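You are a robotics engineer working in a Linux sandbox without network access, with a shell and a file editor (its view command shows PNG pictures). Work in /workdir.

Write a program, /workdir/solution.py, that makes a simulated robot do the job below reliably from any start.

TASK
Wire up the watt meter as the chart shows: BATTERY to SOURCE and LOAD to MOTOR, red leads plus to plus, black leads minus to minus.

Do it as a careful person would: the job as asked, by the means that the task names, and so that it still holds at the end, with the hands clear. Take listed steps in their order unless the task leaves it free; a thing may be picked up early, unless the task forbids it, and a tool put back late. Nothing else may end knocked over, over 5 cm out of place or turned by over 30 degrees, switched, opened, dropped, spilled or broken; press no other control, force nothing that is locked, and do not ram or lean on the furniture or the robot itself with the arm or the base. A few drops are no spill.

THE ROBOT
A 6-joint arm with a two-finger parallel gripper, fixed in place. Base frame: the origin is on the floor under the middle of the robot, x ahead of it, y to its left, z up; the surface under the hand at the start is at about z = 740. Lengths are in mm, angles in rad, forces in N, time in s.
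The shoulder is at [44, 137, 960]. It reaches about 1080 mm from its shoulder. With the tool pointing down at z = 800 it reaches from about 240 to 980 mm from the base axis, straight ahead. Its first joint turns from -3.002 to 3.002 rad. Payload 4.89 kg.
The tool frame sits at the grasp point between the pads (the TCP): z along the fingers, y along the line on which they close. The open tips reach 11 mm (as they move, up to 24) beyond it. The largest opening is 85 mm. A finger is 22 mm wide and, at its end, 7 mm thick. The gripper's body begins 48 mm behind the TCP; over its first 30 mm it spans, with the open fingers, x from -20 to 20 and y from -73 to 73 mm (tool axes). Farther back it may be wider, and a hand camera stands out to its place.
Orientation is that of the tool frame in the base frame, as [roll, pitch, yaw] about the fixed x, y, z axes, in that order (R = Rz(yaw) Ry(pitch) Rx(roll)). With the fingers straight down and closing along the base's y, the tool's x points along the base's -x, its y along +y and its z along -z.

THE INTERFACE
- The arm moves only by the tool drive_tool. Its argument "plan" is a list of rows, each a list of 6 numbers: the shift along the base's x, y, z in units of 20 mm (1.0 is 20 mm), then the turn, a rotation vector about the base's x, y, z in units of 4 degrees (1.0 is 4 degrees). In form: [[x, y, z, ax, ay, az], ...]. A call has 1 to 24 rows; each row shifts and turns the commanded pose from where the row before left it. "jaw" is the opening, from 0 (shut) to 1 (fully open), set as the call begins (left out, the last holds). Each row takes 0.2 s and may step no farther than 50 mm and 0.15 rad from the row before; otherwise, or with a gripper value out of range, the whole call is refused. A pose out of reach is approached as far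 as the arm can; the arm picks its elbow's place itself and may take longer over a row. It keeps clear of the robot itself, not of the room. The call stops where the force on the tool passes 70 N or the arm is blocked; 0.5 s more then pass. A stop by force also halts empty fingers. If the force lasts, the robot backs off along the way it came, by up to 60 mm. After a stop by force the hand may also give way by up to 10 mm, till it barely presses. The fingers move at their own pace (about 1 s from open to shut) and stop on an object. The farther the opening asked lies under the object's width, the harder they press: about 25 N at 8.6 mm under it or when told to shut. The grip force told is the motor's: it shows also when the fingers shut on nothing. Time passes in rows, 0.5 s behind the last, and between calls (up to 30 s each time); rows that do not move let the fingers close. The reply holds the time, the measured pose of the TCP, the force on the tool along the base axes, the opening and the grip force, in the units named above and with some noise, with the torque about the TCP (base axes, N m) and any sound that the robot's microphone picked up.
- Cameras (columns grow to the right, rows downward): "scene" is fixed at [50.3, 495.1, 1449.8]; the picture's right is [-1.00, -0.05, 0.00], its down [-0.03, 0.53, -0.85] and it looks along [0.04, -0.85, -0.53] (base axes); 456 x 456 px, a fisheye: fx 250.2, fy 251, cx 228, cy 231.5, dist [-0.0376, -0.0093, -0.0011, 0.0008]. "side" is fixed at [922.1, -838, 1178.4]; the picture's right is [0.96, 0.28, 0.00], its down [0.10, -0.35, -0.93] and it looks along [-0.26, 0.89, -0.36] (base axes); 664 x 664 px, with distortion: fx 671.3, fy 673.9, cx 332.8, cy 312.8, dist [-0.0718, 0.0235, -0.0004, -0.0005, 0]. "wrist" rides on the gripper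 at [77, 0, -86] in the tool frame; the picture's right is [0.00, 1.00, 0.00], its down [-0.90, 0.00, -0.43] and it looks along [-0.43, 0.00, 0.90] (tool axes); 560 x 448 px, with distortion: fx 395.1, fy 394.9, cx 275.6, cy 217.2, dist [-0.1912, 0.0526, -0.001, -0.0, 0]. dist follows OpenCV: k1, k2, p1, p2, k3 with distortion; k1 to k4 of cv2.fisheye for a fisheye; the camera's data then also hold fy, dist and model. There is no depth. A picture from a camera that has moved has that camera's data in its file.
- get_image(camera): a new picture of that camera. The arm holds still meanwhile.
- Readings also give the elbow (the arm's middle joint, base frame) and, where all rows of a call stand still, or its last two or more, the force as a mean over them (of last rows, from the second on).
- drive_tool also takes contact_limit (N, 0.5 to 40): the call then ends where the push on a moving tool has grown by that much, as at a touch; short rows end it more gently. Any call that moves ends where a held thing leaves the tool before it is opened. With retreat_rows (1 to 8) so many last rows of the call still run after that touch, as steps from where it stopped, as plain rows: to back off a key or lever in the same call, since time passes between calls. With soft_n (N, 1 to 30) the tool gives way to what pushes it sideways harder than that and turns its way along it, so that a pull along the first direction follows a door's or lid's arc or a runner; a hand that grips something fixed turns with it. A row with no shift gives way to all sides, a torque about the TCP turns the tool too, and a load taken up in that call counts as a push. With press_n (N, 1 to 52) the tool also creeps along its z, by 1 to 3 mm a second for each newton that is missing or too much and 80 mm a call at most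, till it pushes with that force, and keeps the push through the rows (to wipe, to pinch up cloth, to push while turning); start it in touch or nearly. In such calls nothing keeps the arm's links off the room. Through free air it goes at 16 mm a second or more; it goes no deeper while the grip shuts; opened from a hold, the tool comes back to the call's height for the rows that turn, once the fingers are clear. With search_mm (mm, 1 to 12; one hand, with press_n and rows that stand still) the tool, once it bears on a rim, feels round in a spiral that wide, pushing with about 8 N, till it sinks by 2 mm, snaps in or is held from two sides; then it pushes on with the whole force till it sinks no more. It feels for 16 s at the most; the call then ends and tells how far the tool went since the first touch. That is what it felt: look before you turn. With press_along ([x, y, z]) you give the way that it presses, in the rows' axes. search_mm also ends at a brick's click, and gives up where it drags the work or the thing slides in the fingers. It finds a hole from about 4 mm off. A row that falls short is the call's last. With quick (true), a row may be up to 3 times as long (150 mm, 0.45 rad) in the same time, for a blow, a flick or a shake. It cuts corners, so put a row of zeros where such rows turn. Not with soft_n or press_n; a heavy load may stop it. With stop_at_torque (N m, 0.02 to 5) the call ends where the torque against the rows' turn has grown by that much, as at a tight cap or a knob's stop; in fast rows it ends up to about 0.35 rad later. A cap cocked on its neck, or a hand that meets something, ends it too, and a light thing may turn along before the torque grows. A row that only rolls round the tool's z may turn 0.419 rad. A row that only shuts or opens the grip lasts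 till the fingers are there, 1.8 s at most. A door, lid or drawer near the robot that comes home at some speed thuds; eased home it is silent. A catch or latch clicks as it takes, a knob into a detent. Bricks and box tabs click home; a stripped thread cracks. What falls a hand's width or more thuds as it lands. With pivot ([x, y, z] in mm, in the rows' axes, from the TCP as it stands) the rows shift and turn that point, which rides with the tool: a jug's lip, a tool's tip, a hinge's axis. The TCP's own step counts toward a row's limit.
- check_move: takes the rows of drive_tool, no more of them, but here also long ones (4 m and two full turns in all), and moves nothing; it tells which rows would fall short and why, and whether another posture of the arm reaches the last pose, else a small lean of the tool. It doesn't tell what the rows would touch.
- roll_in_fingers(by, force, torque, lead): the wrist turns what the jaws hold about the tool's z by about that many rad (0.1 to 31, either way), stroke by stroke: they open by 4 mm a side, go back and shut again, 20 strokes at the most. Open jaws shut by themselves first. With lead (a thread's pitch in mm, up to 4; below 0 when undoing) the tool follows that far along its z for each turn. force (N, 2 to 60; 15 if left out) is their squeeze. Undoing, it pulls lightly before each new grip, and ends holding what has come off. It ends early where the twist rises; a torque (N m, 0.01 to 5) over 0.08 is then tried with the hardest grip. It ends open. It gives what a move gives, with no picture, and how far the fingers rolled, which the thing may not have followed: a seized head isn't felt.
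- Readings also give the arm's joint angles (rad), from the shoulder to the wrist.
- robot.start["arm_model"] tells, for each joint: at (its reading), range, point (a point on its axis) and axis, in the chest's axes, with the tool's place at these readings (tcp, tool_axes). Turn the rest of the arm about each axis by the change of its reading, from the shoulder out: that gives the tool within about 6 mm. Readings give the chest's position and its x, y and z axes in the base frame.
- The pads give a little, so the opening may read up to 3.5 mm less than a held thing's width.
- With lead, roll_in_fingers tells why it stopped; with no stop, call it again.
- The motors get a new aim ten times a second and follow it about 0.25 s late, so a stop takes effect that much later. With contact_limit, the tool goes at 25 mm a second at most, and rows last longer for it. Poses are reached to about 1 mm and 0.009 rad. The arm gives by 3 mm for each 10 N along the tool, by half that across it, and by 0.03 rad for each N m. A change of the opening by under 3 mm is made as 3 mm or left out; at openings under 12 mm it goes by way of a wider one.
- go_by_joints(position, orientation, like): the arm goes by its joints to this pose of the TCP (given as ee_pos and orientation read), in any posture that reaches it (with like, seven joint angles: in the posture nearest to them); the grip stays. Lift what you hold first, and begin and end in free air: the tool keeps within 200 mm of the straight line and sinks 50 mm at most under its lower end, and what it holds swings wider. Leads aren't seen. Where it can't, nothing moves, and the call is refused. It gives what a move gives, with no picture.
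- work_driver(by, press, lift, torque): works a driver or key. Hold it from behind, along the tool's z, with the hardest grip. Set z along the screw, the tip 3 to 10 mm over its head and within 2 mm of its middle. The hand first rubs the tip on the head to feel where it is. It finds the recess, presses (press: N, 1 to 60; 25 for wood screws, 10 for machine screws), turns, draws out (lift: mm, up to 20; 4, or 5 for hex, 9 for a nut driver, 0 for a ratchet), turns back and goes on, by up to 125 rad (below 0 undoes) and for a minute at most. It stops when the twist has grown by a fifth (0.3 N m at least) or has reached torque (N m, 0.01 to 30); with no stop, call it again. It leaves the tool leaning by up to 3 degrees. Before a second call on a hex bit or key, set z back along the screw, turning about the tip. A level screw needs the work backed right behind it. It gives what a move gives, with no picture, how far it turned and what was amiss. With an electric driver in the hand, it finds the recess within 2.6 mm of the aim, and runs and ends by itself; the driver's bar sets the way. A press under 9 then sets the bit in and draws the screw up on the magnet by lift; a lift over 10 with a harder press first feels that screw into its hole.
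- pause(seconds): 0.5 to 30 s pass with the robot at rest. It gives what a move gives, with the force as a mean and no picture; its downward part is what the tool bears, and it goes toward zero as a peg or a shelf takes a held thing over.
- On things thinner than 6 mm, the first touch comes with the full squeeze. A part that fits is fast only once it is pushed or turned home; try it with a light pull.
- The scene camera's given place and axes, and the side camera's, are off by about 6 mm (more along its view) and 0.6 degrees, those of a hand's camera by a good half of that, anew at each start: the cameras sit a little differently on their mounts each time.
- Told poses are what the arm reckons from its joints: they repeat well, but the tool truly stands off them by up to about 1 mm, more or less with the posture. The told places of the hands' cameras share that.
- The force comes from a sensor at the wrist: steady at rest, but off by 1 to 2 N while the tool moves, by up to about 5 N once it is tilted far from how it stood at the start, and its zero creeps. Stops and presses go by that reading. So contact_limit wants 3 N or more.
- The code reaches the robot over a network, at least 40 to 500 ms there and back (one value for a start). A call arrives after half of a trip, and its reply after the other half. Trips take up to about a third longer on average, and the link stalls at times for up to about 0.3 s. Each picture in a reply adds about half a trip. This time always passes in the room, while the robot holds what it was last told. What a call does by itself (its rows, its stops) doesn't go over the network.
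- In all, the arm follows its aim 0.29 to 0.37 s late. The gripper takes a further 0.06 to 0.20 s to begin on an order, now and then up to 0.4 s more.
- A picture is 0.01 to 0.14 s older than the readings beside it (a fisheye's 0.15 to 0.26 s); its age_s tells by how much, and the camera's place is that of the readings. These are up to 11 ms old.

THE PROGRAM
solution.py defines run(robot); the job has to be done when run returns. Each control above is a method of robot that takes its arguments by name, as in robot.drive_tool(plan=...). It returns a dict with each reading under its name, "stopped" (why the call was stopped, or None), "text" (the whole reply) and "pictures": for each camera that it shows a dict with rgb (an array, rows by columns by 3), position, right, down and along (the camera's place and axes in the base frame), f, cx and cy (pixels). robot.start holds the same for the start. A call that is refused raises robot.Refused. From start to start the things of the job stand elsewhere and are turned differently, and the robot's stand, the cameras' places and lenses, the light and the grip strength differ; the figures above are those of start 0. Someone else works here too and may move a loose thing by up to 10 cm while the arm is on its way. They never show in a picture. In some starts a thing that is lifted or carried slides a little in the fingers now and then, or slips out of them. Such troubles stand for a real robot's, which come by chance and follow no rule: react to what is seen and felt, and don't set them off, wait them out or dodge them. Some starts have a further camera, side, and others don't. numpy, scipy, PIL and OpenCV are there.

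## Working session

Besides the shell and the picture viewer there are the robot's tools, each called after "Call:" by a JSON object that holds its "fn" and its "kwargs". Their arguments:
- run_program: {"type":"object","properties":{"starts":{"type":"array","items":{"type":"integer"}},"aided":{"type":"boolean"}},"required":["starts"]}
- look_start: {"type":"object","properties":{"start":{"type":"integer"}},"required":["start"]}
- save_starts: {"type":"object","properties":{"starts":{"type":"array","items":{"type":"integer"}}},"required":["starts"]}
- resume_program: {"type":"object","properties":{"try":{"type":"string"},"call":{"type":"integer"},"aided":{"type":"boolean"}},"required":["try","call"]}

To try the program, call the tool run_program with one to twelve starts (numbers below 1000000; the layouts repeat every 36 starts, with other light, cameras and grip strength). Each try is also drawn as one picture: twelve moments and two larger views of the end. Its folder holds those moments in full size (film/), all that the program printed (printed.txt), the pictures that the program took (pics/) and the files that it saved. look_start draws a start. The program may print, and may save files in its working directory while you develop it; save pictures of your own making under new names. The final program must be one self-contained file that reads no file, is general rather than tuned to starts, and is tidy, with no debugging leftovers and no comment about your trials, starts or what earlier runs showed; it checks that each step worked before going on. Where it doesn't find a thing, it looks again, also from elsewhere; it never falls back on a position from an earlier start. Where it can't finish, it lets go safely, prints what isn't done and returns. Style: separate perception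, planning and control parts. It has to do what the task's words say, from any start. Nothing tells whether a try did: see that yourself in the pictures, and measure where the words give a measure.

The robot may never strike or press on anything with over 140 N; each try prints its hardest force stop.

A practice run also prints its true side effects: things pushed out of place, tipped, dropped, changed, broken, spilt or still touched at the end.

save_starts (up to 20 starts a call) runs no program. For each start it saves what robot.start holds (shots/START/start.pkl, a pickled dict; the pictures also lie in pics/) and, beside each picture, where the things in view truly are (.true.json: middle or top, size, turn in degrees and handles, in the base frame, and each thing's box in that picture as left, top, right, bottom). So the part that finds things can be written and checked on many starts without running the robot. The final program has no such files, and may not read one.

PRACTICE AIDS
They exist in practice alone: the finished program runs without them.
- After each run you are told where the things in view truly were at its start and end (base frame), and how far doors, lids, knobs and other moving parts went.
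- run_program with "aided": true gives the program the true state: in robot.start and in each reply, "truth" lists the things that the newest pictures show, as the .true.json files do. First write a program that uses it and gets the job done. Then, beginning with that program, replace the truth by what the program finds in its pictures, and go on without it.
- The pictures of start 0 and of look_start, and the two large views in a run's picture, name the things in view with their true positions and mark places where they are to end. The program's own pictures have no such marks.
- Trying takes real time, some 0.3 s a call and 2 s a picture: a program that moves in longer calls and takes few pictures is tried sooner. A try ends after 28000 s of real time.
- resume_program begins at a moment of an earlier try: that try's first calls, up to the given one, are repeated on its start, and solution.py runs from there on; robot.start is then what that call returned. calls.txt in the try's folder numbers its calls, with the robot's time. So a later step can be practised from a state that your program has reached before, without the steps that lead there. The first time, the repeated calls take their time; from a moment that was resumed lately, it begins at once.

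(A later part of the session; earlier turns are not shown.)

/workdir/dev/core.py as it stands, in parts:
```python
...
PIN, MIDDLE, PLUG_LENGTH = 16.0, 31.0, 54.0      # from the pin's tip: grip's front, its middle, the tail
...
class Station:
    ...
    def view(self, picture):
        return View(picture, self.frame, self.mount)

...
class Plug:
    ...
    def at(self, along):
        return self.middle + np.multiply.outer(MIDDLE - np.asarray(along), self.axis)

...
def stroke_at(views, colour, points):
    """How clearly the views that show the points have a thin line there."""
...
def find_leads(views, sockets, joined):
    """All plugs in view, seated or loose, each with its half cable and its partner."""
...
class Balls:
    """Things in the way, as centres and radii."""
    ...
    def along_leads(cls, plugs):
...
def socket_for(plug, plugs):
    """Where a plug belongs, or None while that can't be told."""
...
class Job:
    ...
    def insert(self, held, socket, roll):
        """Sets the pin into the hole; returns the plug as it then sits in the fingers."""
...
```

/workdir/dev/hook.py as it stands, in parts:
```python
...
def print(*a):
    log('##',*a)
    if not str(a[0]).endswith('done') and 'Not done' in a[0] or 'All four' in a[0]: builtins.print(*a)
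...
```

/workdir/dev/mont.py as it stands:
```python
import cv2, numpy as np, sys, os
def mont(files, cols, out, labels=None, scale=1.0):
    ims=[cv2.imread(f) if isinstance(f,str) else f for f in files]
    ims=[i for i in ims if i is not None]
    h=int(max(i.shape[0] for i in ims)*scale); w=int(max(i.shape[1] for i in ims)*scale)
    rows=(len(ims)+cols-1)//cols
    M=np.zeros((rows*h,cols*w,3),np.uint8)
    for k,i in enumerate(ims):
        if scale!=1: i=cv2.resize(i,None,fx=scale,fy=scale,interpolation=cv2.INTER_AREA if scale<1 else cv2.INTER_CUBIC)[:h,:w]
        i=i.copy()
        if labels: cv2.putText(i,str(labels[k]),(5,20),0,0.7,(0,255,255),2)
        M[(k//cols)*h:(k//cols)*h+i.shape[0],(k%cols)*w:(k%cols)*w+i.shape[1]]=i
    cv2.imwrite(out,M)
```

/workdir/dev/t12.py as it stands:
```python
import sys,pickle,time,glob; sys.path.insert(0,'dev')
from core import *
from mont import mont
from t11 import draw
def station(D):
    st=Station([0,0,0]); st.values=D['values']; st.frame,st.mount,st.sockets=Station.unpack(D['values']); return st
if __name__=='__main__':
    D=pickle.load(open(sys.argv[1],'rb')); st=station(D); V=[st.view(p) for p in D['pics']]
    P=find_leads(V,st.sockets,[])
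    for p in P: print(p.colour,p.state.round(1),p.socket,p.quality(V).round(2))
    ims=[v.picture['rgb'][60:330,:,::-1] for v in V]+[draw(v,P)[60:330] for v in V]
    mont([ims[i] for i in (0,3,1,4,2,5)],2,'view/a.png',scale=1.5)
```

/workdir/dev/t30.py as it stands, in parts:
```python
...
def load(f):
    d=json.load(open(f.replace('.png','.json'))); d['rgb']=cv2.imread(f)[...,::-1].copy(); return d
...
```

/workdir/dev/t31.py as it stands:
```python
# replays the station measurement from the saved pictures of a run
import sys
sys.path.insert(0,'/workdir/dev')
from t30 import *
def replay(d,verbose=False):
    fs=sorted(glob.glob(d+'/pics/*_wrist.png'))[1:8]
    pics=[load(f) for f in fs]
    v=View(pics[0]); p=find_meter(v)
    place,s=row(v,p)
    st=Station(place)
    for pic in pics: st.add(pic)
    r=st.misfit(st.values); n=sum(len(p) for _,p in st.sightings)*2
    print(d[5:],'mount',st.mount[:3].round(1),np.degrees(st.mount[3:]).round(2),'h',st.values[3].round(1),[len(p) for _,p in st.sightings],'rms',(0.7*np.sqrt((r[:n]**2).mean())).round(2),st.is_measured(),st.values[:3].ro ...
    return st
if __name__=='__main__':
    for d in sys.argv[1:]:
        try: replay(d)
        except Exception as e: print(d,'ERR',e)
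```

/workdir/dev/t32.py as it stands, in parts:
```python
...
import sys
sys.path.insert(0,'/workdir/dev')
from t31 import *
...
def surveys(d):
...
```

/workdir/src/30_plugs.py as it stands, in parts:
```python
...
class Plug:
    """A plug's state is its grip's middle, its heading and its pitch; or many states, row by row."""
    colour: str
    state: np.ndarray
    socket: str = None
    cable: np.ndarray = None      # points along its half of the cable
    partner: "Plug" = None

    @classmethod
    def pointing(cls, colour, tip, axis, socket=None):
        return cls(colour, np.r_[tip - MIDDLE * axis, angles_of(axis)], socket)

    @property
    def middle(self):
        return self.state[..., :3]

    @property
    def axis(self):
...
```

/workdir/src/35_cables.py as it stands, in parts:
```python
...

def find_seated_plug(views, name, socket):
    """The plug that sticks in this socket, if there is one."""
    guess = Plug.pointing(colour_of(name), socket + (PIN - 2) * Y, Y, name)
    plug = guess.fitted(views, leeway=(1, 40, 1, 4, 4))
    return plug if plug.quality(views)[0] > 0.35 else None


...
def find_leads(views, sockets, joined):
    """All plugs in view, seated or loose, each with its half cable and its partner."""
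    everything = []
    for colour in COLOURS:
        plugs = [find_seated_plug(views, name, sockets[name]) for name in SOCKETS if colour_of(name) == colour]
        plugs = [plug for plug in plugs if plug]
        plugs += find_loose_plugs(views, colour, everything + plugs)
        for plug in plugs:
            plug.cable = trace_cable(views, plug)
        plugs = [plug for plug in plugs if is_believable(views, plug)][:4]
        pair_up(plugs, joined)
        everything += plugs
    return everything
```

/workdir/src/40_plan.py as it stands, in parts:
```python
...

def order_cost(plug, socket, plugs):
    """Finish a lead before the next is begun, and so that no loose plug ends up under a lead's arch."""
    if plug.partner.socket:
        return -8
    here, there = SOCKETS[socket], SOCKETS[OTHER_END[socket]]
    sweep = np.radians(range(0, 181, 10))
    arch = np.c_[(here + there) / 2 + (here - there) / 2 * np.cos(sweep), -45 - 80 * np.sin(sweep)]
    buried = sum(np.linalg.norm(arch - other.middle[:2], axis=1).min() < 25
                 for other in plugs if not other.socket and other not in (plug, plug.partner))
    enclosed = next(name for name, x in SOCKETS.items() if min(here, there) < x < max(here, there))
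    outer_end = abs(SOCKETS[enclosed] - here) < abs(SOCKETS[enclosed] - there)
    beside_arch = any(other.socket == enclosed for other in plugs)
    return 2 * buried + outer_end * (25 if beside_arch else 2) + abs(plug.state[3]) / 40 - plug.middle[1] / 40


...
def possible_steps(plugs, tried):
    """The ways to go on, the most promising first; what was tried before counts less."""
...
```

View /workdir/view/a.png

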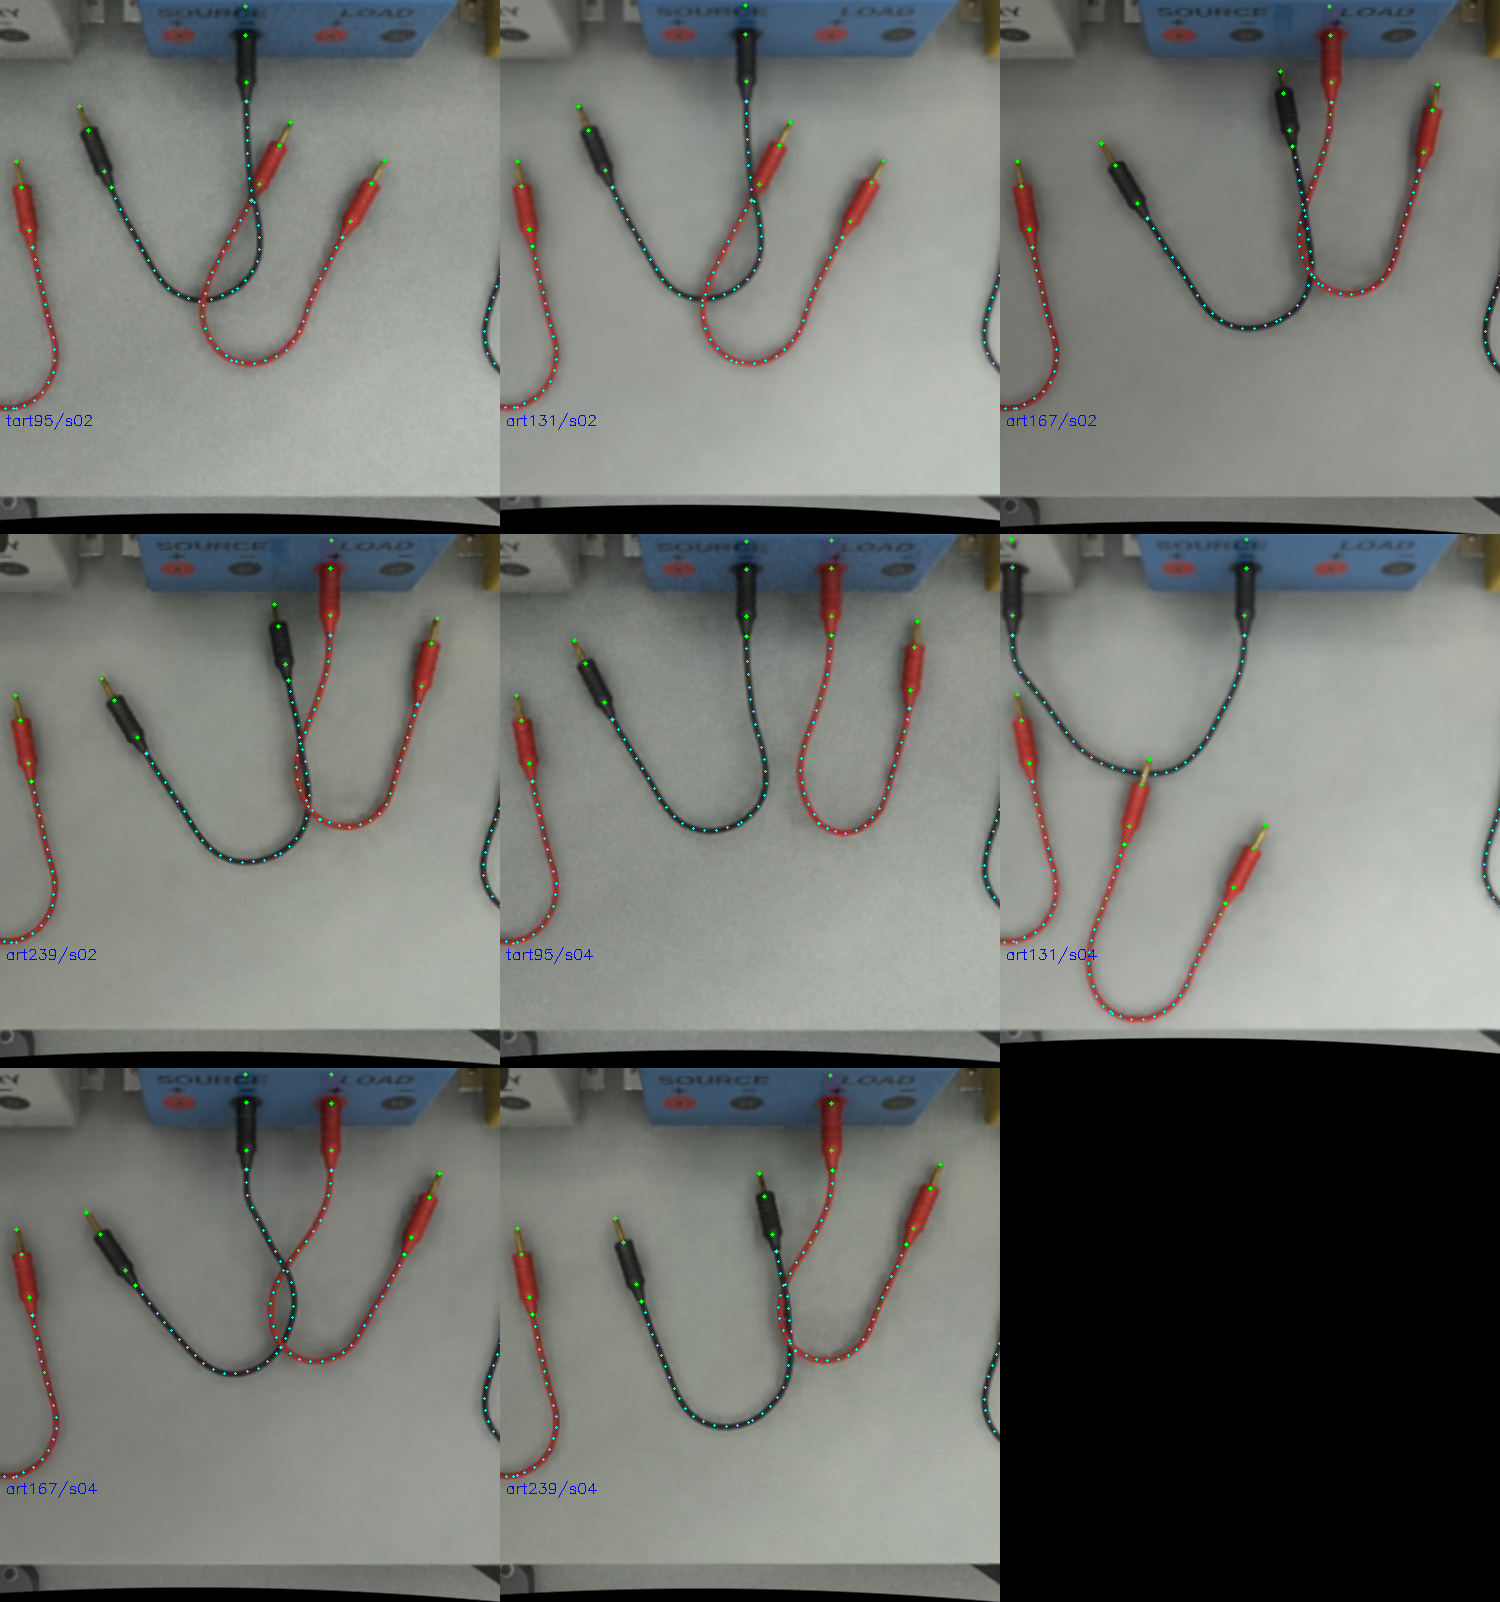

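```bash
cd /workdir && cat > dev/t43.py <<'EOF'
import sys,pickle,glob,os; sys.path.insert(0,'/workdir/dev')
from t32 import *
out={}
for d in sorted(glob.glob(sys.argv[1])):
    try: st,S=surveys(d)
    except Exception as e: print(d,e); continue
    for i,V in enumerate(S):
        P=find_leads(V,st.sockets,[]); row=[]
        out[d,i]=[(p.colour,p.state,p.socket,p.cable,P.index(p.partner) if p.partner else None) for p in P]
        for p in P:
            if p.socket: continue
            B=Balls.along_leads([o for o in P if o not in (p,p.partner)])
            m=(np.linalg.norm(p.cable[:,None]-B.centres,axis=-1).min(1)<8).sum()
            if m>=5: row.append((socket_for(p,P),int(m),bool(p.partner and p.partner.socket)))
        if row: print(d,i,[p.socket[0]+p.socket[-1] for p in P if p.socket],row,flush=True)
pickle.dump(out,open(sys.argv[2],'wb'))
EOF
(timeout 570 python3 dev/t43.py 'runs/028_*' dev/all028.pkl > /tmp/a.txt 2>&1 &  timeout 570 python3 dev/t43.py 'runs/029_*' dev/all029.pkl > /tmp/b.txt 2>&1; wait); grep -hv mount /tmp/a.txt /tmp/b.txt; ls -la dev/all0*
```

```text
runs/028_start2022 0 [] [('MOTOR +', 5, False)]
runs/028_start2024 0 [] [('BATTERY -', 6, False)]
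runs/028_start2024 1 ['L-'] [('BATTERY -', 6, False)]
runs/028_start2024 2 ['L-', 'M-'] [('BATTERY -', 5, False)]
runs/028_start2024 4 ['B+', 'S+', 'L-', 'M-'] [('BATTERY -', 9, False)]
runs/029_start2036 5 ['B+', 'S+', 'B-', 'S-'] [('LOAD +', 6, False)]
runs/029_start2037 0 [] [('LOAD +', 9, False), ('SOURCE -', 7, False)]
runs/029_start2037 1 ['L-'] [('LOAD +', 9, False), ('SOURCE -', 7, False)]
runs/029_start2037 2 ['L-', 'M-'] [('LOAD +', 9, False), ('SOURCE -', 8, False)]
runs/029_start2038 0 [] [('LOAD +', 5, False)]
runs/029_start2039 0 [] [('LOAD +', 9, False), ('SOURCE -', 9, False)]
runs/029_start2039 1 ['L-'] [('LOAD +', 8, False), ('SOURCE -', 9, False)]
runs/029_start2039 2 ['L-', 'M-'] [('LOAD +', 9, False), ('SOURCE -', 9, False)]
runs/029_start2039 3 ['S+', 'L-', 'M-'] [('LOAD +', 9, False), ('SOURCE -', 9, False)]
runs/029_start2039 4 ['B+', 'S+', 'L-', 'M-'] [('LOAD +', 9, False), ('SOURCE -', 9, False)]
runs/029_start2039 5 ['B+', 'S+', 'B-', 'L-', 'M-'] [('LOAD +', 9, False), ('SOURCE -', 9, True)]
runs/029_start2039 6 ['B+', 'S+', 'M+', 'B-', 'L-', 'M-'] [('LOAD +', 5, True)]
-rw-r--r-- 1 agent agent 490578 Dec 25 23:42 dev/all028.pkl
-rw-r--r-- 1 agent agent 456648 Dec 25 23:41 dev/all029.pkl
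```

```bash
cd /workdir && cat > dev/t44.py <<'EOF'
import sys,pickle,glob,os; sys.path.insert(0,'/workdir/dev')
from t32 import *
from t12 import station
def show(name,V,P):
    for p in P:
        B=Balls.along_leads([o for o in P if o not in (p,p.partner)])
        near=np.linalg.norm(p.cable[:,None]-B.centres,axis=-1).min(1)<8
        if near.sum()>=6: print(name[-20:],socket_for(p,P),'z',p.cable[near,2],'stroke',(stroke_at(V,p.colour,p.cable[near])*10).round().astype(int),'first',np.argmax(near))
for f in sorted(glob.glob('runs/031_start*/s01.pkl'))+['runs/016_start%d/s01.pkl'%s for s in range(0,1000) if os.path.exists('runs/016_start%d/s01.pkl'%s) and s%36==21]:
    D=pickle.load(open(f,'rb')); st=station(D); V=[st.view(p) for p in D['pics']]; show(f,V,find_leads(V,st.sockets,[]))
st,S=surveys('runs/029_start2037')
for V in S[:3]: show('2037',V,find_leads(V,st.sockets,[]))
EOF
python3 dev/t44.py; python3 dev/t32.py runs/029_start2037 -170 130 0,3,4,6,7 > /dev/null
```

```text
031_start131/s01.pkl LOAD + z [2.  2.  2.  2.  2.  2.9 3.7 4.6 5.5] stroke [9 7 3 9 9 8 8 8 8] first 6
031_start131/s01.pkl SOURCE - z [6.  5.8 5.5 5.3 5.  4.8 3.7 2.6 2. ] stroke [7 7 7 7 8 9 6 0 8] first 3
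031_start167/s01.pkl LOAD + z [3.8 3.1 2.4 2.  2.  2.  2.  2.  2. ] stroke [9 9 3 9 9 8 8 8 9] first 6
031_start167/s01.pkl SOURCE - z [5.6 5.2 4.8 4.4 3.9 3.5 3.1 2.7 2.3] stroke [8 8 7 7 9 9 4 0 9] first 3
031_start203/s01.pkl LOAD + z [4.8 5.  5.1 5.3 5.4 5.6 5.8 5.9 6.1] stroke [9 8 1 9 9 8 9 9 9] first 6
031_start203/s01.pkl SOURCE - z [4.7 5.2 5.6 6.1 5.7 5.3 4.  2.8 2. ] stroke [7 8 8 8 9 9 7 0 8] first 3
031_start239/s01.pkl LOAD + z [3.9 3.1 2.3 2.  2.  2.  2.  2.  2.9] stroke [9 9 3 9 9 8 8 9 9] first 6
031_start239/s01.pkl SOURCE - z [5.9 5.5 5.1 3.9 2.6 2.  2.  2.  2. ] stroke [8 8 7 8 9 9 5 0 9] first 3
031_start275/s01.pkl LOAD + z [2.4 2.  2.  2.  2.  2.  2.  2.  2.9] stroke [9 9 2 9 9 9 8 8 9] first 6
031_start275/s01.pkl SOURCE - z [5.3 5.  4.6 4.3 4.  3.7 3.3 3.  2.7] stroke [7 8 8 8 9 9 7 0 9] first 3
031_start311/s01.pkl LOAD + z [2.  2.  2.  2.  2.  2.  2.  2.  2.9] stroke [9 8 2 9 9 8 8 8 8] first 6
031_start311/s01.pkl SOURCE - z [6.8 5.5 4.3 3.  2.  2.  2.  2.  2. ] stroke [7 8 7 8 8 8 5 0 7] first 3
031_start347/s01.pkl LOAD + z [2. 2. 2. 2. 2. 2. 2. 2.] stroke [9 2 9 8 9 8 8 8] first 7
031_start347/s01.pkl SOURCE - z [6.8 5.5 5.1 4.7 4.3 3.9 3.5 3.1 2.7] stroke [7 8 8 7 8 9 6 0 9] first 3
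/031_start95/s01.pkl LOAD + z [2.  2.  2.  2.  2.  2.  2.  2.9] stroke [9 2 9 9 9 8 8 8] first 7
/031_start95/s01.pkl SOURCE - z [6.  4.9 3.8 2.7 2.  2.9 3.7 3.7] stroke [7 8 8 9 8 6 0 9] first 4
/016_start21/s01.pkl LOAD + z [2. 2. 2. 2. 2. 2. 2. 2. 2.] stroke [6 3 5 9 9 9 4 6 9] first 7
/016_start21/s01.pkl SOURCE - z [7.8 7.3 6.8 6.3 5.8 5.3 4.9] stroke [7 7 8 9 8 6 8] first 0
029_start2037 mount [ 0.4 -1.6  3.4] [-0.3  0.1 -0.1] h 740.0 [4, 6, 3, 4, 4, 4, 4] rms 0.14 True [610.7 471.    0. ]
2037 LOAD + z [2. 2. 2. 2. 2. 2. 2. 2. 2.] stroke [6 3 4 9 9 9 4 6 9] first 7
2037 SOURCE - z [5.5 5.7 6.  5.3 4.7 4.1 3.4] stroke [5 7 8 8 8 8 7] first 0
2037 LOAD + z [2. 2. 2. 2. 2. 2. 2. 2. 2.] stroke [6 3 5 9 9 9 4 7 9] first 7
2037 SOURCE - z [5.8 6.8 6.9 6.2 5.5 4.8 4.1] stroke [7 7 7 8 7 8 8] first 0
2037 LOAD + z [2. 2. 2. 2. 2. 2. 2. 2. 2.] stroke [6 3 5 9 9 9 4 8 9] first 7
2037 SOURCE - z [6.8 7.1 6.7 5.3 4.  2.6 2.  2. ] stroke [6 7 7 8 8 6 7 7] first 0
```

View /workdir/view/a.png

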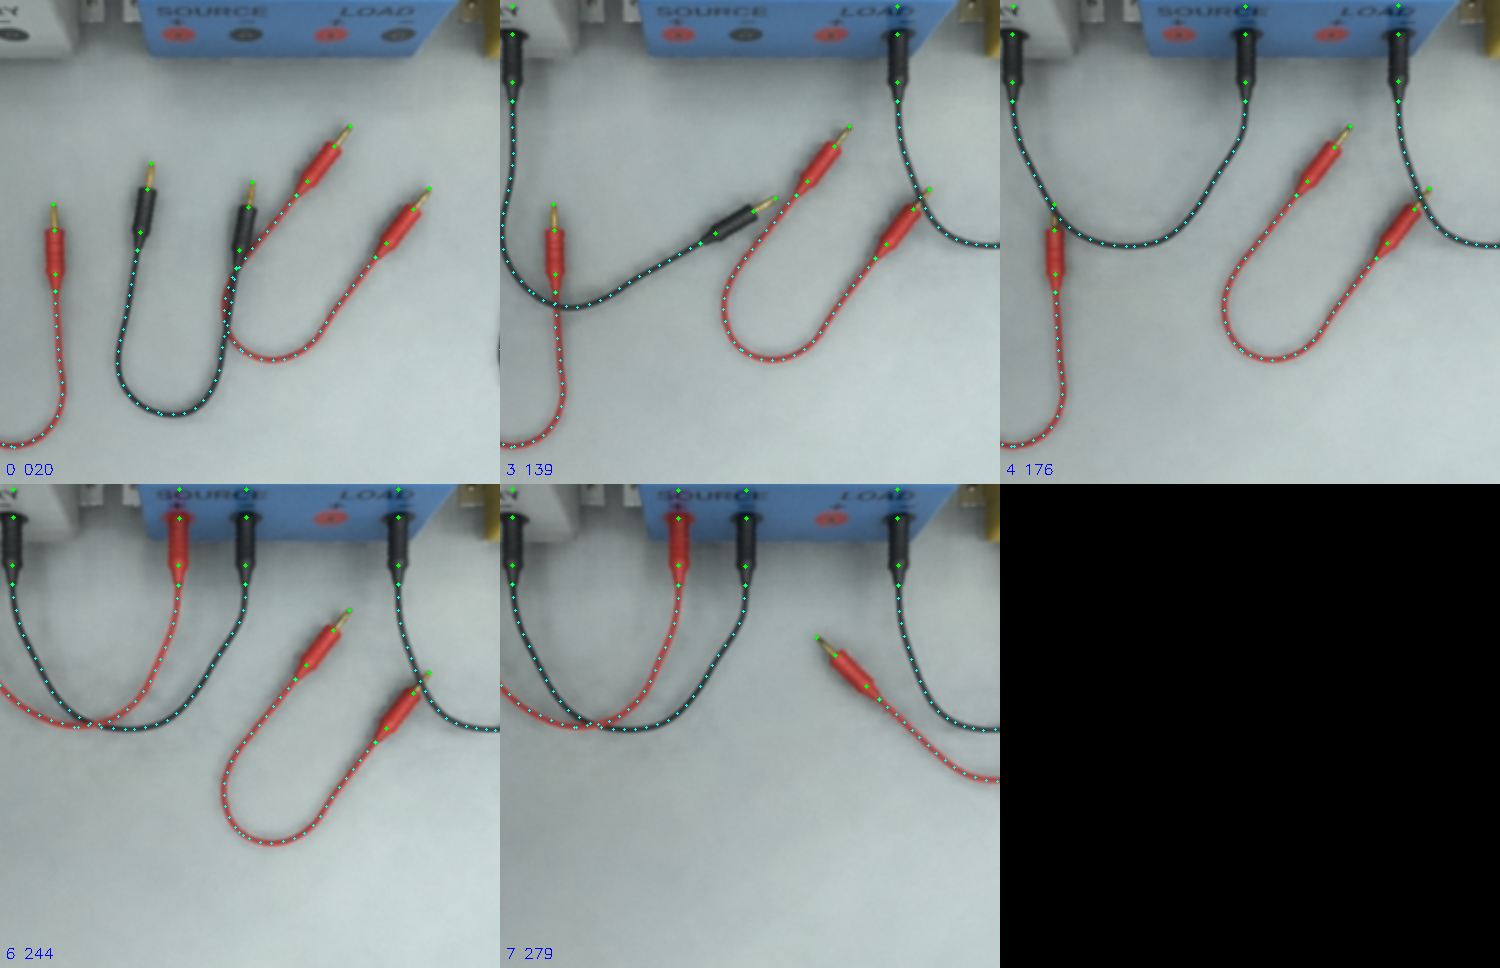

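```bash
cd /workdir && cat > dev/t45.py <<'EOF'
import sys,pickle,glob,os; sys.path.insert(0,'/workdir/dev')
from t32 import *
from t12 import station
def fine(p):
    line=np.vstack([p.at([PIN]),p.cable])
    return np.linspace(line[:-1],line[1:],6,endpoint=False,axis=1).reshape(-1,3)
def under(V,p,o):
    a,b=fine(p),fine(o)
    d=np.linalg.norm(a[:,None,:2]-b[:,:2],axis=-1)
    close=d.min(1)<2
    if not close.any(): return None
    rise=b[d.argmin(1),2]-a[:,2]
    shade=stroke_at(V,o.colour,a)-stroke_at(V,p.colour,a)
    s=np.where(close,np.where(abs(rise)>8,np.sign(rise),shade),-9)
    return round(float(s.max()),2),int(s.argmax()),round(float(rise[s.argmax()]))
def show(name,V,P):
    N=lambda p:(lambda s:s[0]+s[-1] if s else '?')(p.socket or socket_for(p,P))+('*' if p.socket else '')
    U={(p,o):under(V,p,o) for p,o in itertools.permutations(P,2) if p.colour!=o.colour}
    U={k:v for k,v in U.items() if v}
    G={k for k,v in U.items() if v[0]>0.2}
    H=[N(p) for p,o in G if not p.socket and any((a,b) in G for a in (o,o.partner) for b in (p,p.partner))]
    if H or VERB: print(name[-22:],'HOOK',H,[(N(p),N(o),v) for (p,o),v in U.items() if not(p.socket and o.socket)],flush=True)
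VERB=os.environ.get('V')
for f in sys.argv[1:]:
    if f.endswith('pkl'):
        D=pickle.load(open(f,'rb')); st=station(D); V=[st.view(p) for p in D['pics']]; show(f,V,find_leads(V,st.sockets,[]))
    else:
        try: st,S=surveys(f)
        except Exception: continue
        for i,V in enumerate(S): show(f+' %d'%i,V,find_leads(V,st.sockets,[]))
EOF
V=1 python3 dev/t45.py runs/031_start*/s0[123].pkl
```

```text
s/031_start131/s01.pkl HOOK [] [('L+', 'S-', (0.12, 55, 4)), ('S-', 'L+', (0.82, 66, 2))]
s/031_start131/s02.pkl HOOK ['B-', 'L+'] [('L+', 'S-*', (1.0, 6, 19)), ('L+', 'B-', (-0.79, 62, -3)), ('S-*', 'L+', (-1.0, 50, -19)), ('B-', 'L+', (0.82, 85, 3))]
s/031_start131/s03.pkl HOOK ['L+'] [('L+', 'S-*', (1.0, 6, 23)), ('S-*', 'L+', (0.81, 94, 3))]
s/031_start167/s01.pkl HOOK ['S-', 'L+'] [('L+', 'S-', (0.4, 53, 2)), ('S-', 'L+', (0.82, 64, -1))]
s/031_start167/s02.pkl HOOK ['S-'] [('L+*', 'S-', (0.66, 60, 0)), ('S-', 'L+*', (0.86, 73, -1))]
s/031_start167/s03.pkl HOOK [] [('L+*', 'S-', (0.19, 66, 4)), ('S-', 'L+*', (0.84, 54, 2))]
s/031_start203/s01.pkl HOOK ['L+', 'S-'] [('L+', 'S-', (0.68, 53, 0)), ('S-', 'L+', (0.86, 67, 3))]
s/031_start203/s02.pkl HOOK ['B-', 'L+'] [('L+', 'S-*', (1.0, 6, 16)), ('L+', 'B-', (-0.83, 62, -4)), ('S-*', 'L+', (-1.0, 50, -16)), ('B-', 'L+', (0.86, 86, 4))]
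s/031_start203/s03.pkl HOOK [] [('L+', 'B-', (-0.17, 1, -8)), ('B-', 'L+', (0.28, 80, 8))]
s/031_start239/s01.pkl HOOK ['L+', 'S-'] [('L+', 'S-', (0.21, 53, 3)), ('S-', 'L+', (0.85, 66, 0))]
s/031_start239/s02.pkl HOOK ['S-'] [('L+*', 'S-', (0.55, 60, 1)), ('S-', 'L+*', (0.83, 72, 3))]
s/031_start239/s03.pkl HOOK ['S-'] [('L+*', 'S-', (0.53, 61, 2)), ('S-', 'L+*', (0.83, 73, 2))]
s/031_start275/s01.pkl HOOK ['S-', 'L+'] [('L+', 'S-', (0.37, 54, 3)), ('S-', 'L+', (0.84, 67, -1))]
s/031_start275/s02.pkl HOOK [] [('L+*', 'S-', (0.2, 57, 3)), ('S-', 'L+*', (0.84, 73, 1))]
s/031_start275/s03.pkl HOOK ['S-'] [('L+*', 'S-', (0.26, 66, 4)), ('S-', 'L+*', (0.85, 56, 6))]
s/031_start311/s01.pkl HOOK ['S-', 'L+'] [('L+', 'S-', (0.22, 54, 2)), ('S-', 'L+', (0.84, 67, 0))]
s/031_start311/s02.pkl HOOK ['B-', 'L+'] [('L+', 'S-*', (1.0, 6, 18)), ('L+', 'B-', (-0.8, 61, -5)), ('S-*', 'L+', (-1.0, 50, -19)), ('B-', 'L+', (0.83, 86, 5))]
s/031_start311/s03.pkl HOOK ['L+'] [('L+', 'S-*', (1.0, 6, 23)), ('S-*', 'L+', (0.82, 93, 3))]
s/031_start347/s01.pkl HOOK ['S-', 'L+'] [('L+', 'S-', (0.35, 54, 3)), ('S-', 'L+', (0.81, 66, -1))]
s/031_start347/s02.pkl HOOK ['S-'] [('L+*', 'S-', (0.66, 59, 0)), ('S-', 'L+*', (0.85, 73, 1))]
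s/031_start347/s03.pkl HOOK ['S-'] [('L+*', 'S-', (0.53, 59, 1)), ('S-', 'L+*', (0.85, 73, 2))]
ns/031_start95/s01.pkl HOOK ['L+', 'S-'] [('L+', 'S-', (0.33, 54, 3)), ('S-', 'L+', (0.85, 67, -1))]
ns/031_start95/s02.pkl HOOK ['B-', 'L+'] [('L+', 'S-*', (1.0, 6, 18)), ('L+', 'B-', (-0.83, 63, -4)), ('S-*', 'L+', (-1.0, 49, -19)), ('B-', 'L+', (0.86, 86, 4))]
ns/031_start95/s03.pkl HOOK [] [('L+', 'B-', (-0.84, 26, -2)), ('B-', 'L+', (0.85, 43, 2))]
```

```bash
cd /workdir && (timeout 570 python3 dev/t45.py runs/028_* > /tmp/a.txt 2>&1 &  timeout 570 python3 dev/t45.py runs/029_* > /tmp/b.txt 2>&1; wait); grep -hv mount /tmp/a.txt /tmp/b.txt
```

```text
runs/028_start2024 3 HOOK ['B-'] [('S+*', 'B-', (1.0, 75, 8)), ('B+', 'B-', (-0.81, 61, -7)), ('M+', 'L-*', (1.0, 5, 11)), ('L-*', 'M+', (-1.0, 88, -12)), ('B-', 'S+*', (-0.28, 24, -8)), ('B-', 'B+', (0.83, 89, 7))]
runs/028_start2024 4 HOOK ['B-'] [('B+*', 'B-', (-0.81, 99, 4)), ('S+*', 'B-', (0.79, 77, 6)), ('M+', 'L-*', (1.0, 5, 14)), ('L-*', 'M+', (-1.0, 88, -14)), ('B-', 'B+*', (0.84, 63, -4)), ('B-', 'S+*', (-0.21, 28, -6))]
runs/029_start2039 0 HOOK ['L+', 'S-'] [('L+', 'S-', (0.47, 54, 3)), ('S-', 'L+', (0.85, 67, -1))]
runs/029_start2039 1 HOOK ['L+', 'S-'] [('L+', 'S-', (0.41, 53, 3)), ('S-', 'L+', (0.83, 64, 0))]
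runs/029_start2039 2 HOOK ['L+', 'S-'] [('L+', 'S-', (0.55, 54, 2)), ('S-', 'L+', (0.84, 65, -2))]
runs/029_start2039 4 HOOK ['L+', 'S-'] [('S+*', 'B-', (-1.0, 93, -12)), ('L+', 'S-', (0.43, 52, 3)), ('B-', 'S+*', (1.0, 29, 11)), ('S-', 'L+', (0.83, 66, 2))]
runs/029_start2039 5 HOOK ['S-', 'L+'] [('L+', 'S-', (0.58, 48, 3)), ('S-', 'L+', (0.84, 59, 0))]
runs/029_start2039 6 HOOK ['S-', 'L+'] [('L+', 'S-', (0.44, 23, 6)), ('S-', 'L+', (0.81, 21, -2))]
runs/029_start2039 8 HOOK ['S-'] [('L+*', 'S-', (0.54, 27, 1)), ('S-', 'L+*', (0.83, 20, 2))]
runs/029_start2039 10 HOOK ['S-'] [('L+*', 'S-', (0.55, 27, 1)), ('S-', 'L+*', (0.85, 21, 1))]
runs/029_start2039 11 HOOK ['S-'] [('L+*', 'S-', (0.45, 27, 1)), ('S-', 'L+*', (0.9, 22, 2))]
```

```bash
cd /workdir && rm -rf src_v5 && cp -r src src_v5 && python3 - <<'EOF'
import re
def sub(f,a,b):
    s=open(f).read(); assert s.count(a)==1,(f,a,s.count(a)); open(f,'w').write(s.replace(a,b))
sub('src/30_plugs.py','''    partner: "Plug" = None

''','''    partner: "Plug" = None
    under: dict = field(default_factory=dict)     # plugs whose cables run over its own, and how far from its pin

''')
sub('src/35_cables.py','''def find_seated_plug(''','''def note_crossings(views, plugs):
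    """Notes where a half cable passes under one of the other colour, by their heights or by the colour on top."""
    lines = {plug: np.vstack([plug.at([PIN]), plug.cable]) for plug in plugs}
    lines = {plug: np.linspace(line[:-1], line[1:], 6, axis=1).reshape(-1, 3) for plug, line in lines.items()}
    for plug, other in itertools.permutations(plugs, 2):
        own, theirs = lines[plug], lines[other]
        apart = np.linalg.norm(own[:, None, :2] - theirs[:, :2], axis=-1)
        rise = theirs[apart.argmin(1), 2] - own[:, 2]
        hidden = stroke_at(views, other.colour, own) > stroke_at(views, plug.colour, own)
        below = (apart.min(1) < 2) & np.where(abs(rise) > 8, rise > 0, hidden)
        if below.any() and plug.colour != other.colour:
            plug.under[other] = np.linalg.norm(own[below.argmax()] - plug.tip)


def find_seated_plug(''')
sub('src/35_cables.py','''        everything += plugs
    return everything''','''        everything += plugs
    note_crossings(views, everything)
    return everything''')
sub('src/40_plan.py','''def order_cost(plug, socket, plugs):
    """Finish a lead before the next is begun, and so that no loose plug ends up under a lead's arch."""
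    if plug.partner.socket:
''','''def hook_distance(plug):
    """How far from its pin the cable passes under a lead that also passes under this one; None if it doesn't."""
    return min((distance for other, distance in plug.under.items()
                if any(end in (plug, plug.partner) for half in (other, other.partner) if half for end in half.under)),
               default=None)


def order_cost(plug, socket, plugs):
    """Finish a lead before the next is begun, and so that no loose plug ends up under a lead's arch.

    Ends that are hooked into each other go first, before either lead is drawn tight.
    """
    if hook_distance(plug):
        return -30 - hook_distance(plug) / 10
    if plug.partner.socket:
''')
EOF
dev/build.sh && cat > dev/t46.py <<'EOF'
import sys,pickle,glob,os; sys.path.insert(0,'/workdir/dev')
from t32 import *
from t12 import station
def show(name,V,P):
    N=lambda p:(lambda s:s[0]+s[-1] if s else '?')(p.socket or socket_for(p,P))+('*' if p.socket else '')
    H=[(N(p),round(hook_distance(p))) for p in P if not p.socket and hook_distance(p)]
    if H or VERB:
        S=possible_steps(P,[]); s=S[0] if S else None
        print(name[-22:],[N(p) for p in P if p.socket],'HOOK',H,'->',s and (N(s.plug),s.socket,s.shift,s.grasp.along,round(s.cost,1)),flush=True)
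VERB=os.environ.get('V')
for f in sys.argv[1:]:
    if f.endswith('pkl'):
        D=pickle.load(open(f,'rb'))
        try: st=station(D); V=[st.view(p) for p in D['pics']]
        except Exception: continue
        show(f,V,find_leads(V,st.sockets,[]))
    else:
        try: st,S=surveys(f)
        except Exception: continue
        for i,V in enumerate(S): show(f+' %d'%i,V,find_leads(V,st.sockets,[]))
EOF
V=1 python3 dev/t46.py runs/031_start*/s0[123].pkl
```

```text
s/031_start131/s01.pkl [] HOOK [('L+', 109), ('S-', 122)] -> ('S-', 'SOURCE -', array([0., 0., 3.]), 33, np.float64(-42.2))
s/031_start131/s02.pkl ['S-*'] HOOK [('L+', 54), ('B-', 141)] -> ('B-', 'BATTERY -', array([0., 0., 3.]), 33, np.float64(-44.1))
s/031_start131/s03.pkl ['B-*', 'S-*'] HOOK [('L+', 54)] -> ('L+', None, array([ -37.8, -103.3,   -0. ]), 135, np.float64(-15.4))
s/031_start167/s01.pkl [] HOOK [('L+', 108), ('S-', 120)] -> ('S-', 'SOURCE -', array([0., 0., 3.]), 33, np.float64(-42.0))
s/031_start167/s02.pkl ['L+*'] HOOK [('S-', 126)] -> ('S-', None, array([-28.2, -20.8,  -0. ]), 155, np.float64(-22.2))
s/031_start167/s03.pkl ['L+*'] HOOK [('S-', 102)] -> ('S-', 'SOURCE -', array([0., 0., 3.]), 30, np.float64(-27.1))
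s/031_start203/s01.pkl [] HOOK [('L+', 108), ('S-', 123)] -> ('S-', 'SOURCE -', array([0., 0., 3.]), 33, np.float64(-42.3))
s/031_start203/s02.pkl ['S-*'] HOOK [('L+', 54), ('B-', 141)] -> ('B-', 'BATTERY -', array([0., 0., 3.]), 33, np.float64(-44.1))
s/031_start203/s03.pkl ['S-*'] HOOK [] -> ('B-', 'BATTERY -', array([0., 0., 3.]), 33, np.float64(-8.0))
s/031_start239/s01.pkl [] HOOK [('L+', 108), ('S-', 120)] -> ('S-', 'SOURCE -', array([0., 0., 3.]), 33, np.float64(-42.0))
s/031_start239/s02.pkl ['L+*'] HOOK [('S-', 124)] -> ('S-', 'SOURCE -', array([0., 0., 3.]), 37, np.float64(-26.0))
s/031_start239/s03.pkl ['L+*'] HOOK [('S-', 125)] -> ('S-', 'SOURCE -', array([0., 0., 3.]), 37, np.float64(-31.7))
s/031_start275/s01.pkl [] HOOK [('L+', 109), ('S-', 122)] -> ('S-', 'SOURCE -', array([0., 0., 3.]), 33, np.float64(-42.2))
s/031_start275/s02.pkl ['L+*'] HOOK [('S-', 126)] -> ('S-', None, array([-28.1, -20.8,  -0. ]), 155, np.float64(-22.2))
s/031_start275/s03.pkl ['L+*'] HOOK [('S-', 107)] -> ('S-', 'SOURCE -', array([0., 0., 3.]), 30, np.float64(-26.6))
s/031_start311/s01.pkl [] HOOK [('L+', 109), ('S-', 122)] -> ('S-', 'SOURCE -', array([0., 0., 3.]), 33, np.float64(-42.2))
s/031_start311/s02.pkl ['S-*'] HOOK [('L+', 54), ('B-', 141)] -> ('B-', 'BATTERY -', array([0., 0., 3.]), 33, np.float64(-44.1))
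s/031_start311/s03.pkl ['B-*', 'S-*'] HOOK [('L+', 54)] -> ('L+', None, array([ -39. , -102.9,   -0. ]), 135, np.float64(-11.3))
s/031_start347/s01.pkl [] HOOK [('L+', 109), ('S-', 122)] -> ('S-', 'SOURCE -', array([0., 0., 3.]), 33, np.float64(-42.2))
s/031_start347/s02.pkl ['L+*'] HOOK [('S-', 124)] -> ('S-', 'SOURCE -', array([0., 0., 3.]), 37, np.float64(-24.8))
s/031_start347/s03.pkl ['L+*'] HOOK [('S-', 125)] -> ('S-', 'SOURCE -', array([0., 0., 3.]), 37, np.float64(-26.9))
ns/031_start95/s01.pkl [] HOOK [('L+', 109), ('S-', 121)] -> ('S-', 'SOURCE -', array([0., 0., 3.]), 33, np.float64(-42.1))
ns/031_start95/s02.pkl ['S-*'] HOOK [('L+', 54), ('B-', 141)] -> ('B-', 'BATTERY -', array([0., 0., 3.]), 33, np.float64(-44.1))
ns/031_start95/s03.pkl ['S-*'] HOOK [] -> ('B-', 'BATTERY -', array([0., 0., 3.]), 33, np.float64(-8.0))
```

```bash
cd /workdir && (timeout 570 python3 dev/t46.py runs/028_* runs/027_*/s0[1-4].pkl > /tmp/a.txt 2>&1 &  timeout 570 python3 dev/t46.py runs/029_* runs/01[78]_*/s0[1-4].pkl > /tmp/b.txt 2>&1; wait); grep -hv mount /tmp/a.txt /tmp/b.txt | cut -c1-220
```

```text
runs/028_start2024 3 ['S+*', 'L-*', 'M-*'] HOOK [('B-', 144)] -> ('B-', 'BATTERY -', array([0., 0., 3.]), 33, np.float64(-30.5))
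runs/028_start2024 4 ['B+*', 'S+*', 'L-*', 'M-*'] HOOK [('B-', 116)] -> ('B-', 'BATTERY -', array([0., 0., 3.]), 33, np.float64(-41.6))
runs/028_start2027 5 ['B+*', 'S+*', 'B-*', 'S-*', 'L-*'] HOOK [('M+', 74), ('M-', 159)] -> ('M-', 'MOTOR -', array([0., 0., 3.]), 33, np.float64(-45.9))
s/027_start116/s04.pkl ['S+*', 'L-*', 'M-*'] HOOK [('B-', 134)] -> ('B-', 'BATTERY -', array([0., 0., 3.]), 33, np.float64(-18.3))
runs/029_start2030 3 ['B+*', 'S+*', 'L-*'] HOOK [('M+', 63), ('M-', 128)] -> ('M-', 'MOTOR -', array([0., 0., 3.]), 33, np.float64(-42.8))
runs/029_start2037 3 ['B-*', 'L-*', 'M-*'] HOOK [('S+', 63), ('S-', 150)] -> ('S-', 'SOURCE -', array([0., 0., 3.]), 37, np.float64(-35.4))
runs/029_start2039 0 [] HOOK [('L+', 107), ('S-', 120)] -> ('S-', 'SOURCE -', array([0., 0., 3.]), 33, np.float64(-42.0))
runs/029_start2039 1 ['L-*'] HOOK [('L+', 108), ('S-', 119)] -> ('S-', 'SOURCE -', array([0., 0., 3.]), 33, np.float64(-41.9))
runs/029_start2039 2 ['L-*', 'M-*'] HOOK [('L+', 107), ('S-', 119)] -> ('S-', 'SOURCE -', array([0., 0., 3.]), 33, np.float64(-41.9))
runs/029_start2039 3 ['S+*', 'L-*', 'M-*'] HOOK [('L+', 109), ('S-', 119)] -> ('L+', 'LOAD +', array([0., 0., 3.]), 33, np.float64(-40.9))
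runs/029_start2039 4 ['B+*', 'S+*', 'L-*', 'M-*'] HOOK [('L+', 106), ('S-', 123)] -> ('L+', 'LOAD +', array([0., 0., 3.]), 33, np.float64(-40.6))
runs/029_start2039 5 ['B+*', 'S+*', 'B-*', 'L-*', 'M-*'] HOOK [('L+', 102), ('S-', 111)] -> ('L+', 'LOAD +', array([0., 0., 3.]), 33, np.float64(-40.2))
runs/029_start2039 6 ['B+*', 'S+*', 'M+*', 'B-*', 'L-*', 'M-*'] HOOK [('L+', 74), ('S-', 69)] -> ('L+', 'LOAD +', array([0., 0., 3.]), 30, np.float64(-24.7))
runs/029_start2039 8 ['B+*', 'S+*', 'L+*', 'M+*', 'B-*', 'L-*', 'M-*'] HOOK [('S-', 64)] -> ('S-', None, array([-34.8, -42.6,  -0. ]), 90, np.float64(-20.1))
runs/029_start2039 10 ['B+*', 'S+*', 'L+*', 'M+*', 'B-*', 'L-*', 'M-*'] HOOK [('S-', 66)] -> ('S-', None, array([-34.9, -42.5,  -0. ]), 90, np.float64(-20.4))
runs/029_start2039 11 ['B+*', 'S+*', 'L+*', 'M+*', 'B-*', 'L-*', 'M-*'] HOOK [('S-', 68)] -> ('S-', None, array([-35.2, -42.3,  -0. ]), 90, np.float64(-20.6))
ns/017_start27/s02.pkl ['B-*'] HOOK [('S+', 65), ('S-', 160)] -> ('S-', 'SOURCE -', array([0., 0., 3.]), 33, np.float64(-46.0))
ns/017_start33/s03.pkl ['B-*', 'L-*'] HOOK [('L+', 46), ('M-', 118)] -> ('M-', 'MOTOR -', array([0., 0., 3.]), 33, np.float64(-18.4))
ns/017_start35/s01.pkl [] HOOK [('S+', 110), ('B-', 134)] -> ('B-', 'BATTERY -', array([0., 0., 3.]), 33, np.float64(-43.4))
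ns/017_start35/s02.pkl ['L+*'] HOOK [('S+', 109), ('B-', 133)] -> ('B-', 'BATTERY -', array([0., 0., 3.]), 33, np.float64(-43.3))
ns/017_start35/s03.pkl ['L+*', 'M+*'] HOOK [('S+', 109), ('B-', 134)] -> ('B-', 'BATTERY -', array([0., 0., 3.]), 33, np.float64(-43.4))
ns/018_start71/s01.pkl [] HOOK [('S+', 109), ('B-', 134)] -> ('B-', 'BATTERY -', array([0., 0., 3.]), 33, np.float64(-43.4))
ns/018_start71/s02.pkl ['M+*'] HOOK [('S+', 109), ('B-', 134)] -> ('B-', 'BATTERY -', array([0., 0., 3.]), 33, np.float64(-43.4))
ns/018_start71/s03.pkl ['L+*', 'M+*'] HOOK [('S+', 109), ('B-', 132)] -> ('B-', 'BATTERY -', array([0., 0., 3.]), 33, np.float64(-43.2))
ns/018_start71/s04.pkl ['S+*', 'L+*', 'M+*'] HOOK [('B+', 132), ('B-', 46), ('S-', 68)] -> ('B+', 'BATTERY +', array([0., 0., 3.]), 33, np.float64(-43.2))
ns/018_start96/s02.pkl ['M+*'] HOOK [('L+', 137), ('L-', 16)] -> ('L+', 'LOAD +', array([0., 0., 3.]), 33, np.float64(-43.7))
```

```bash
cd /workdir && python3 - <<'EOF'
def sub(f,a,b):
    s=open(f).read(); assert s.count(a)==1,(f,a,s.count(a)); open(f,'w').write(s.replace(a,b))
sub('src/40_plan.py','''    Ends that are hooked into each other go first, before either lead is drawn tight.
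    """
    if hook_distance(plug):
        return -30 - hook_distance(plug) / 10
''','''    Ends that are hooked into another lead go first, before the hook is drawn up to a plug.
    """
    if distance := hook_distance(plug):
        return -30 - distance / 10
''')
EOF
dev/build.sh dev/hook.py
```

```text
(no output)
```

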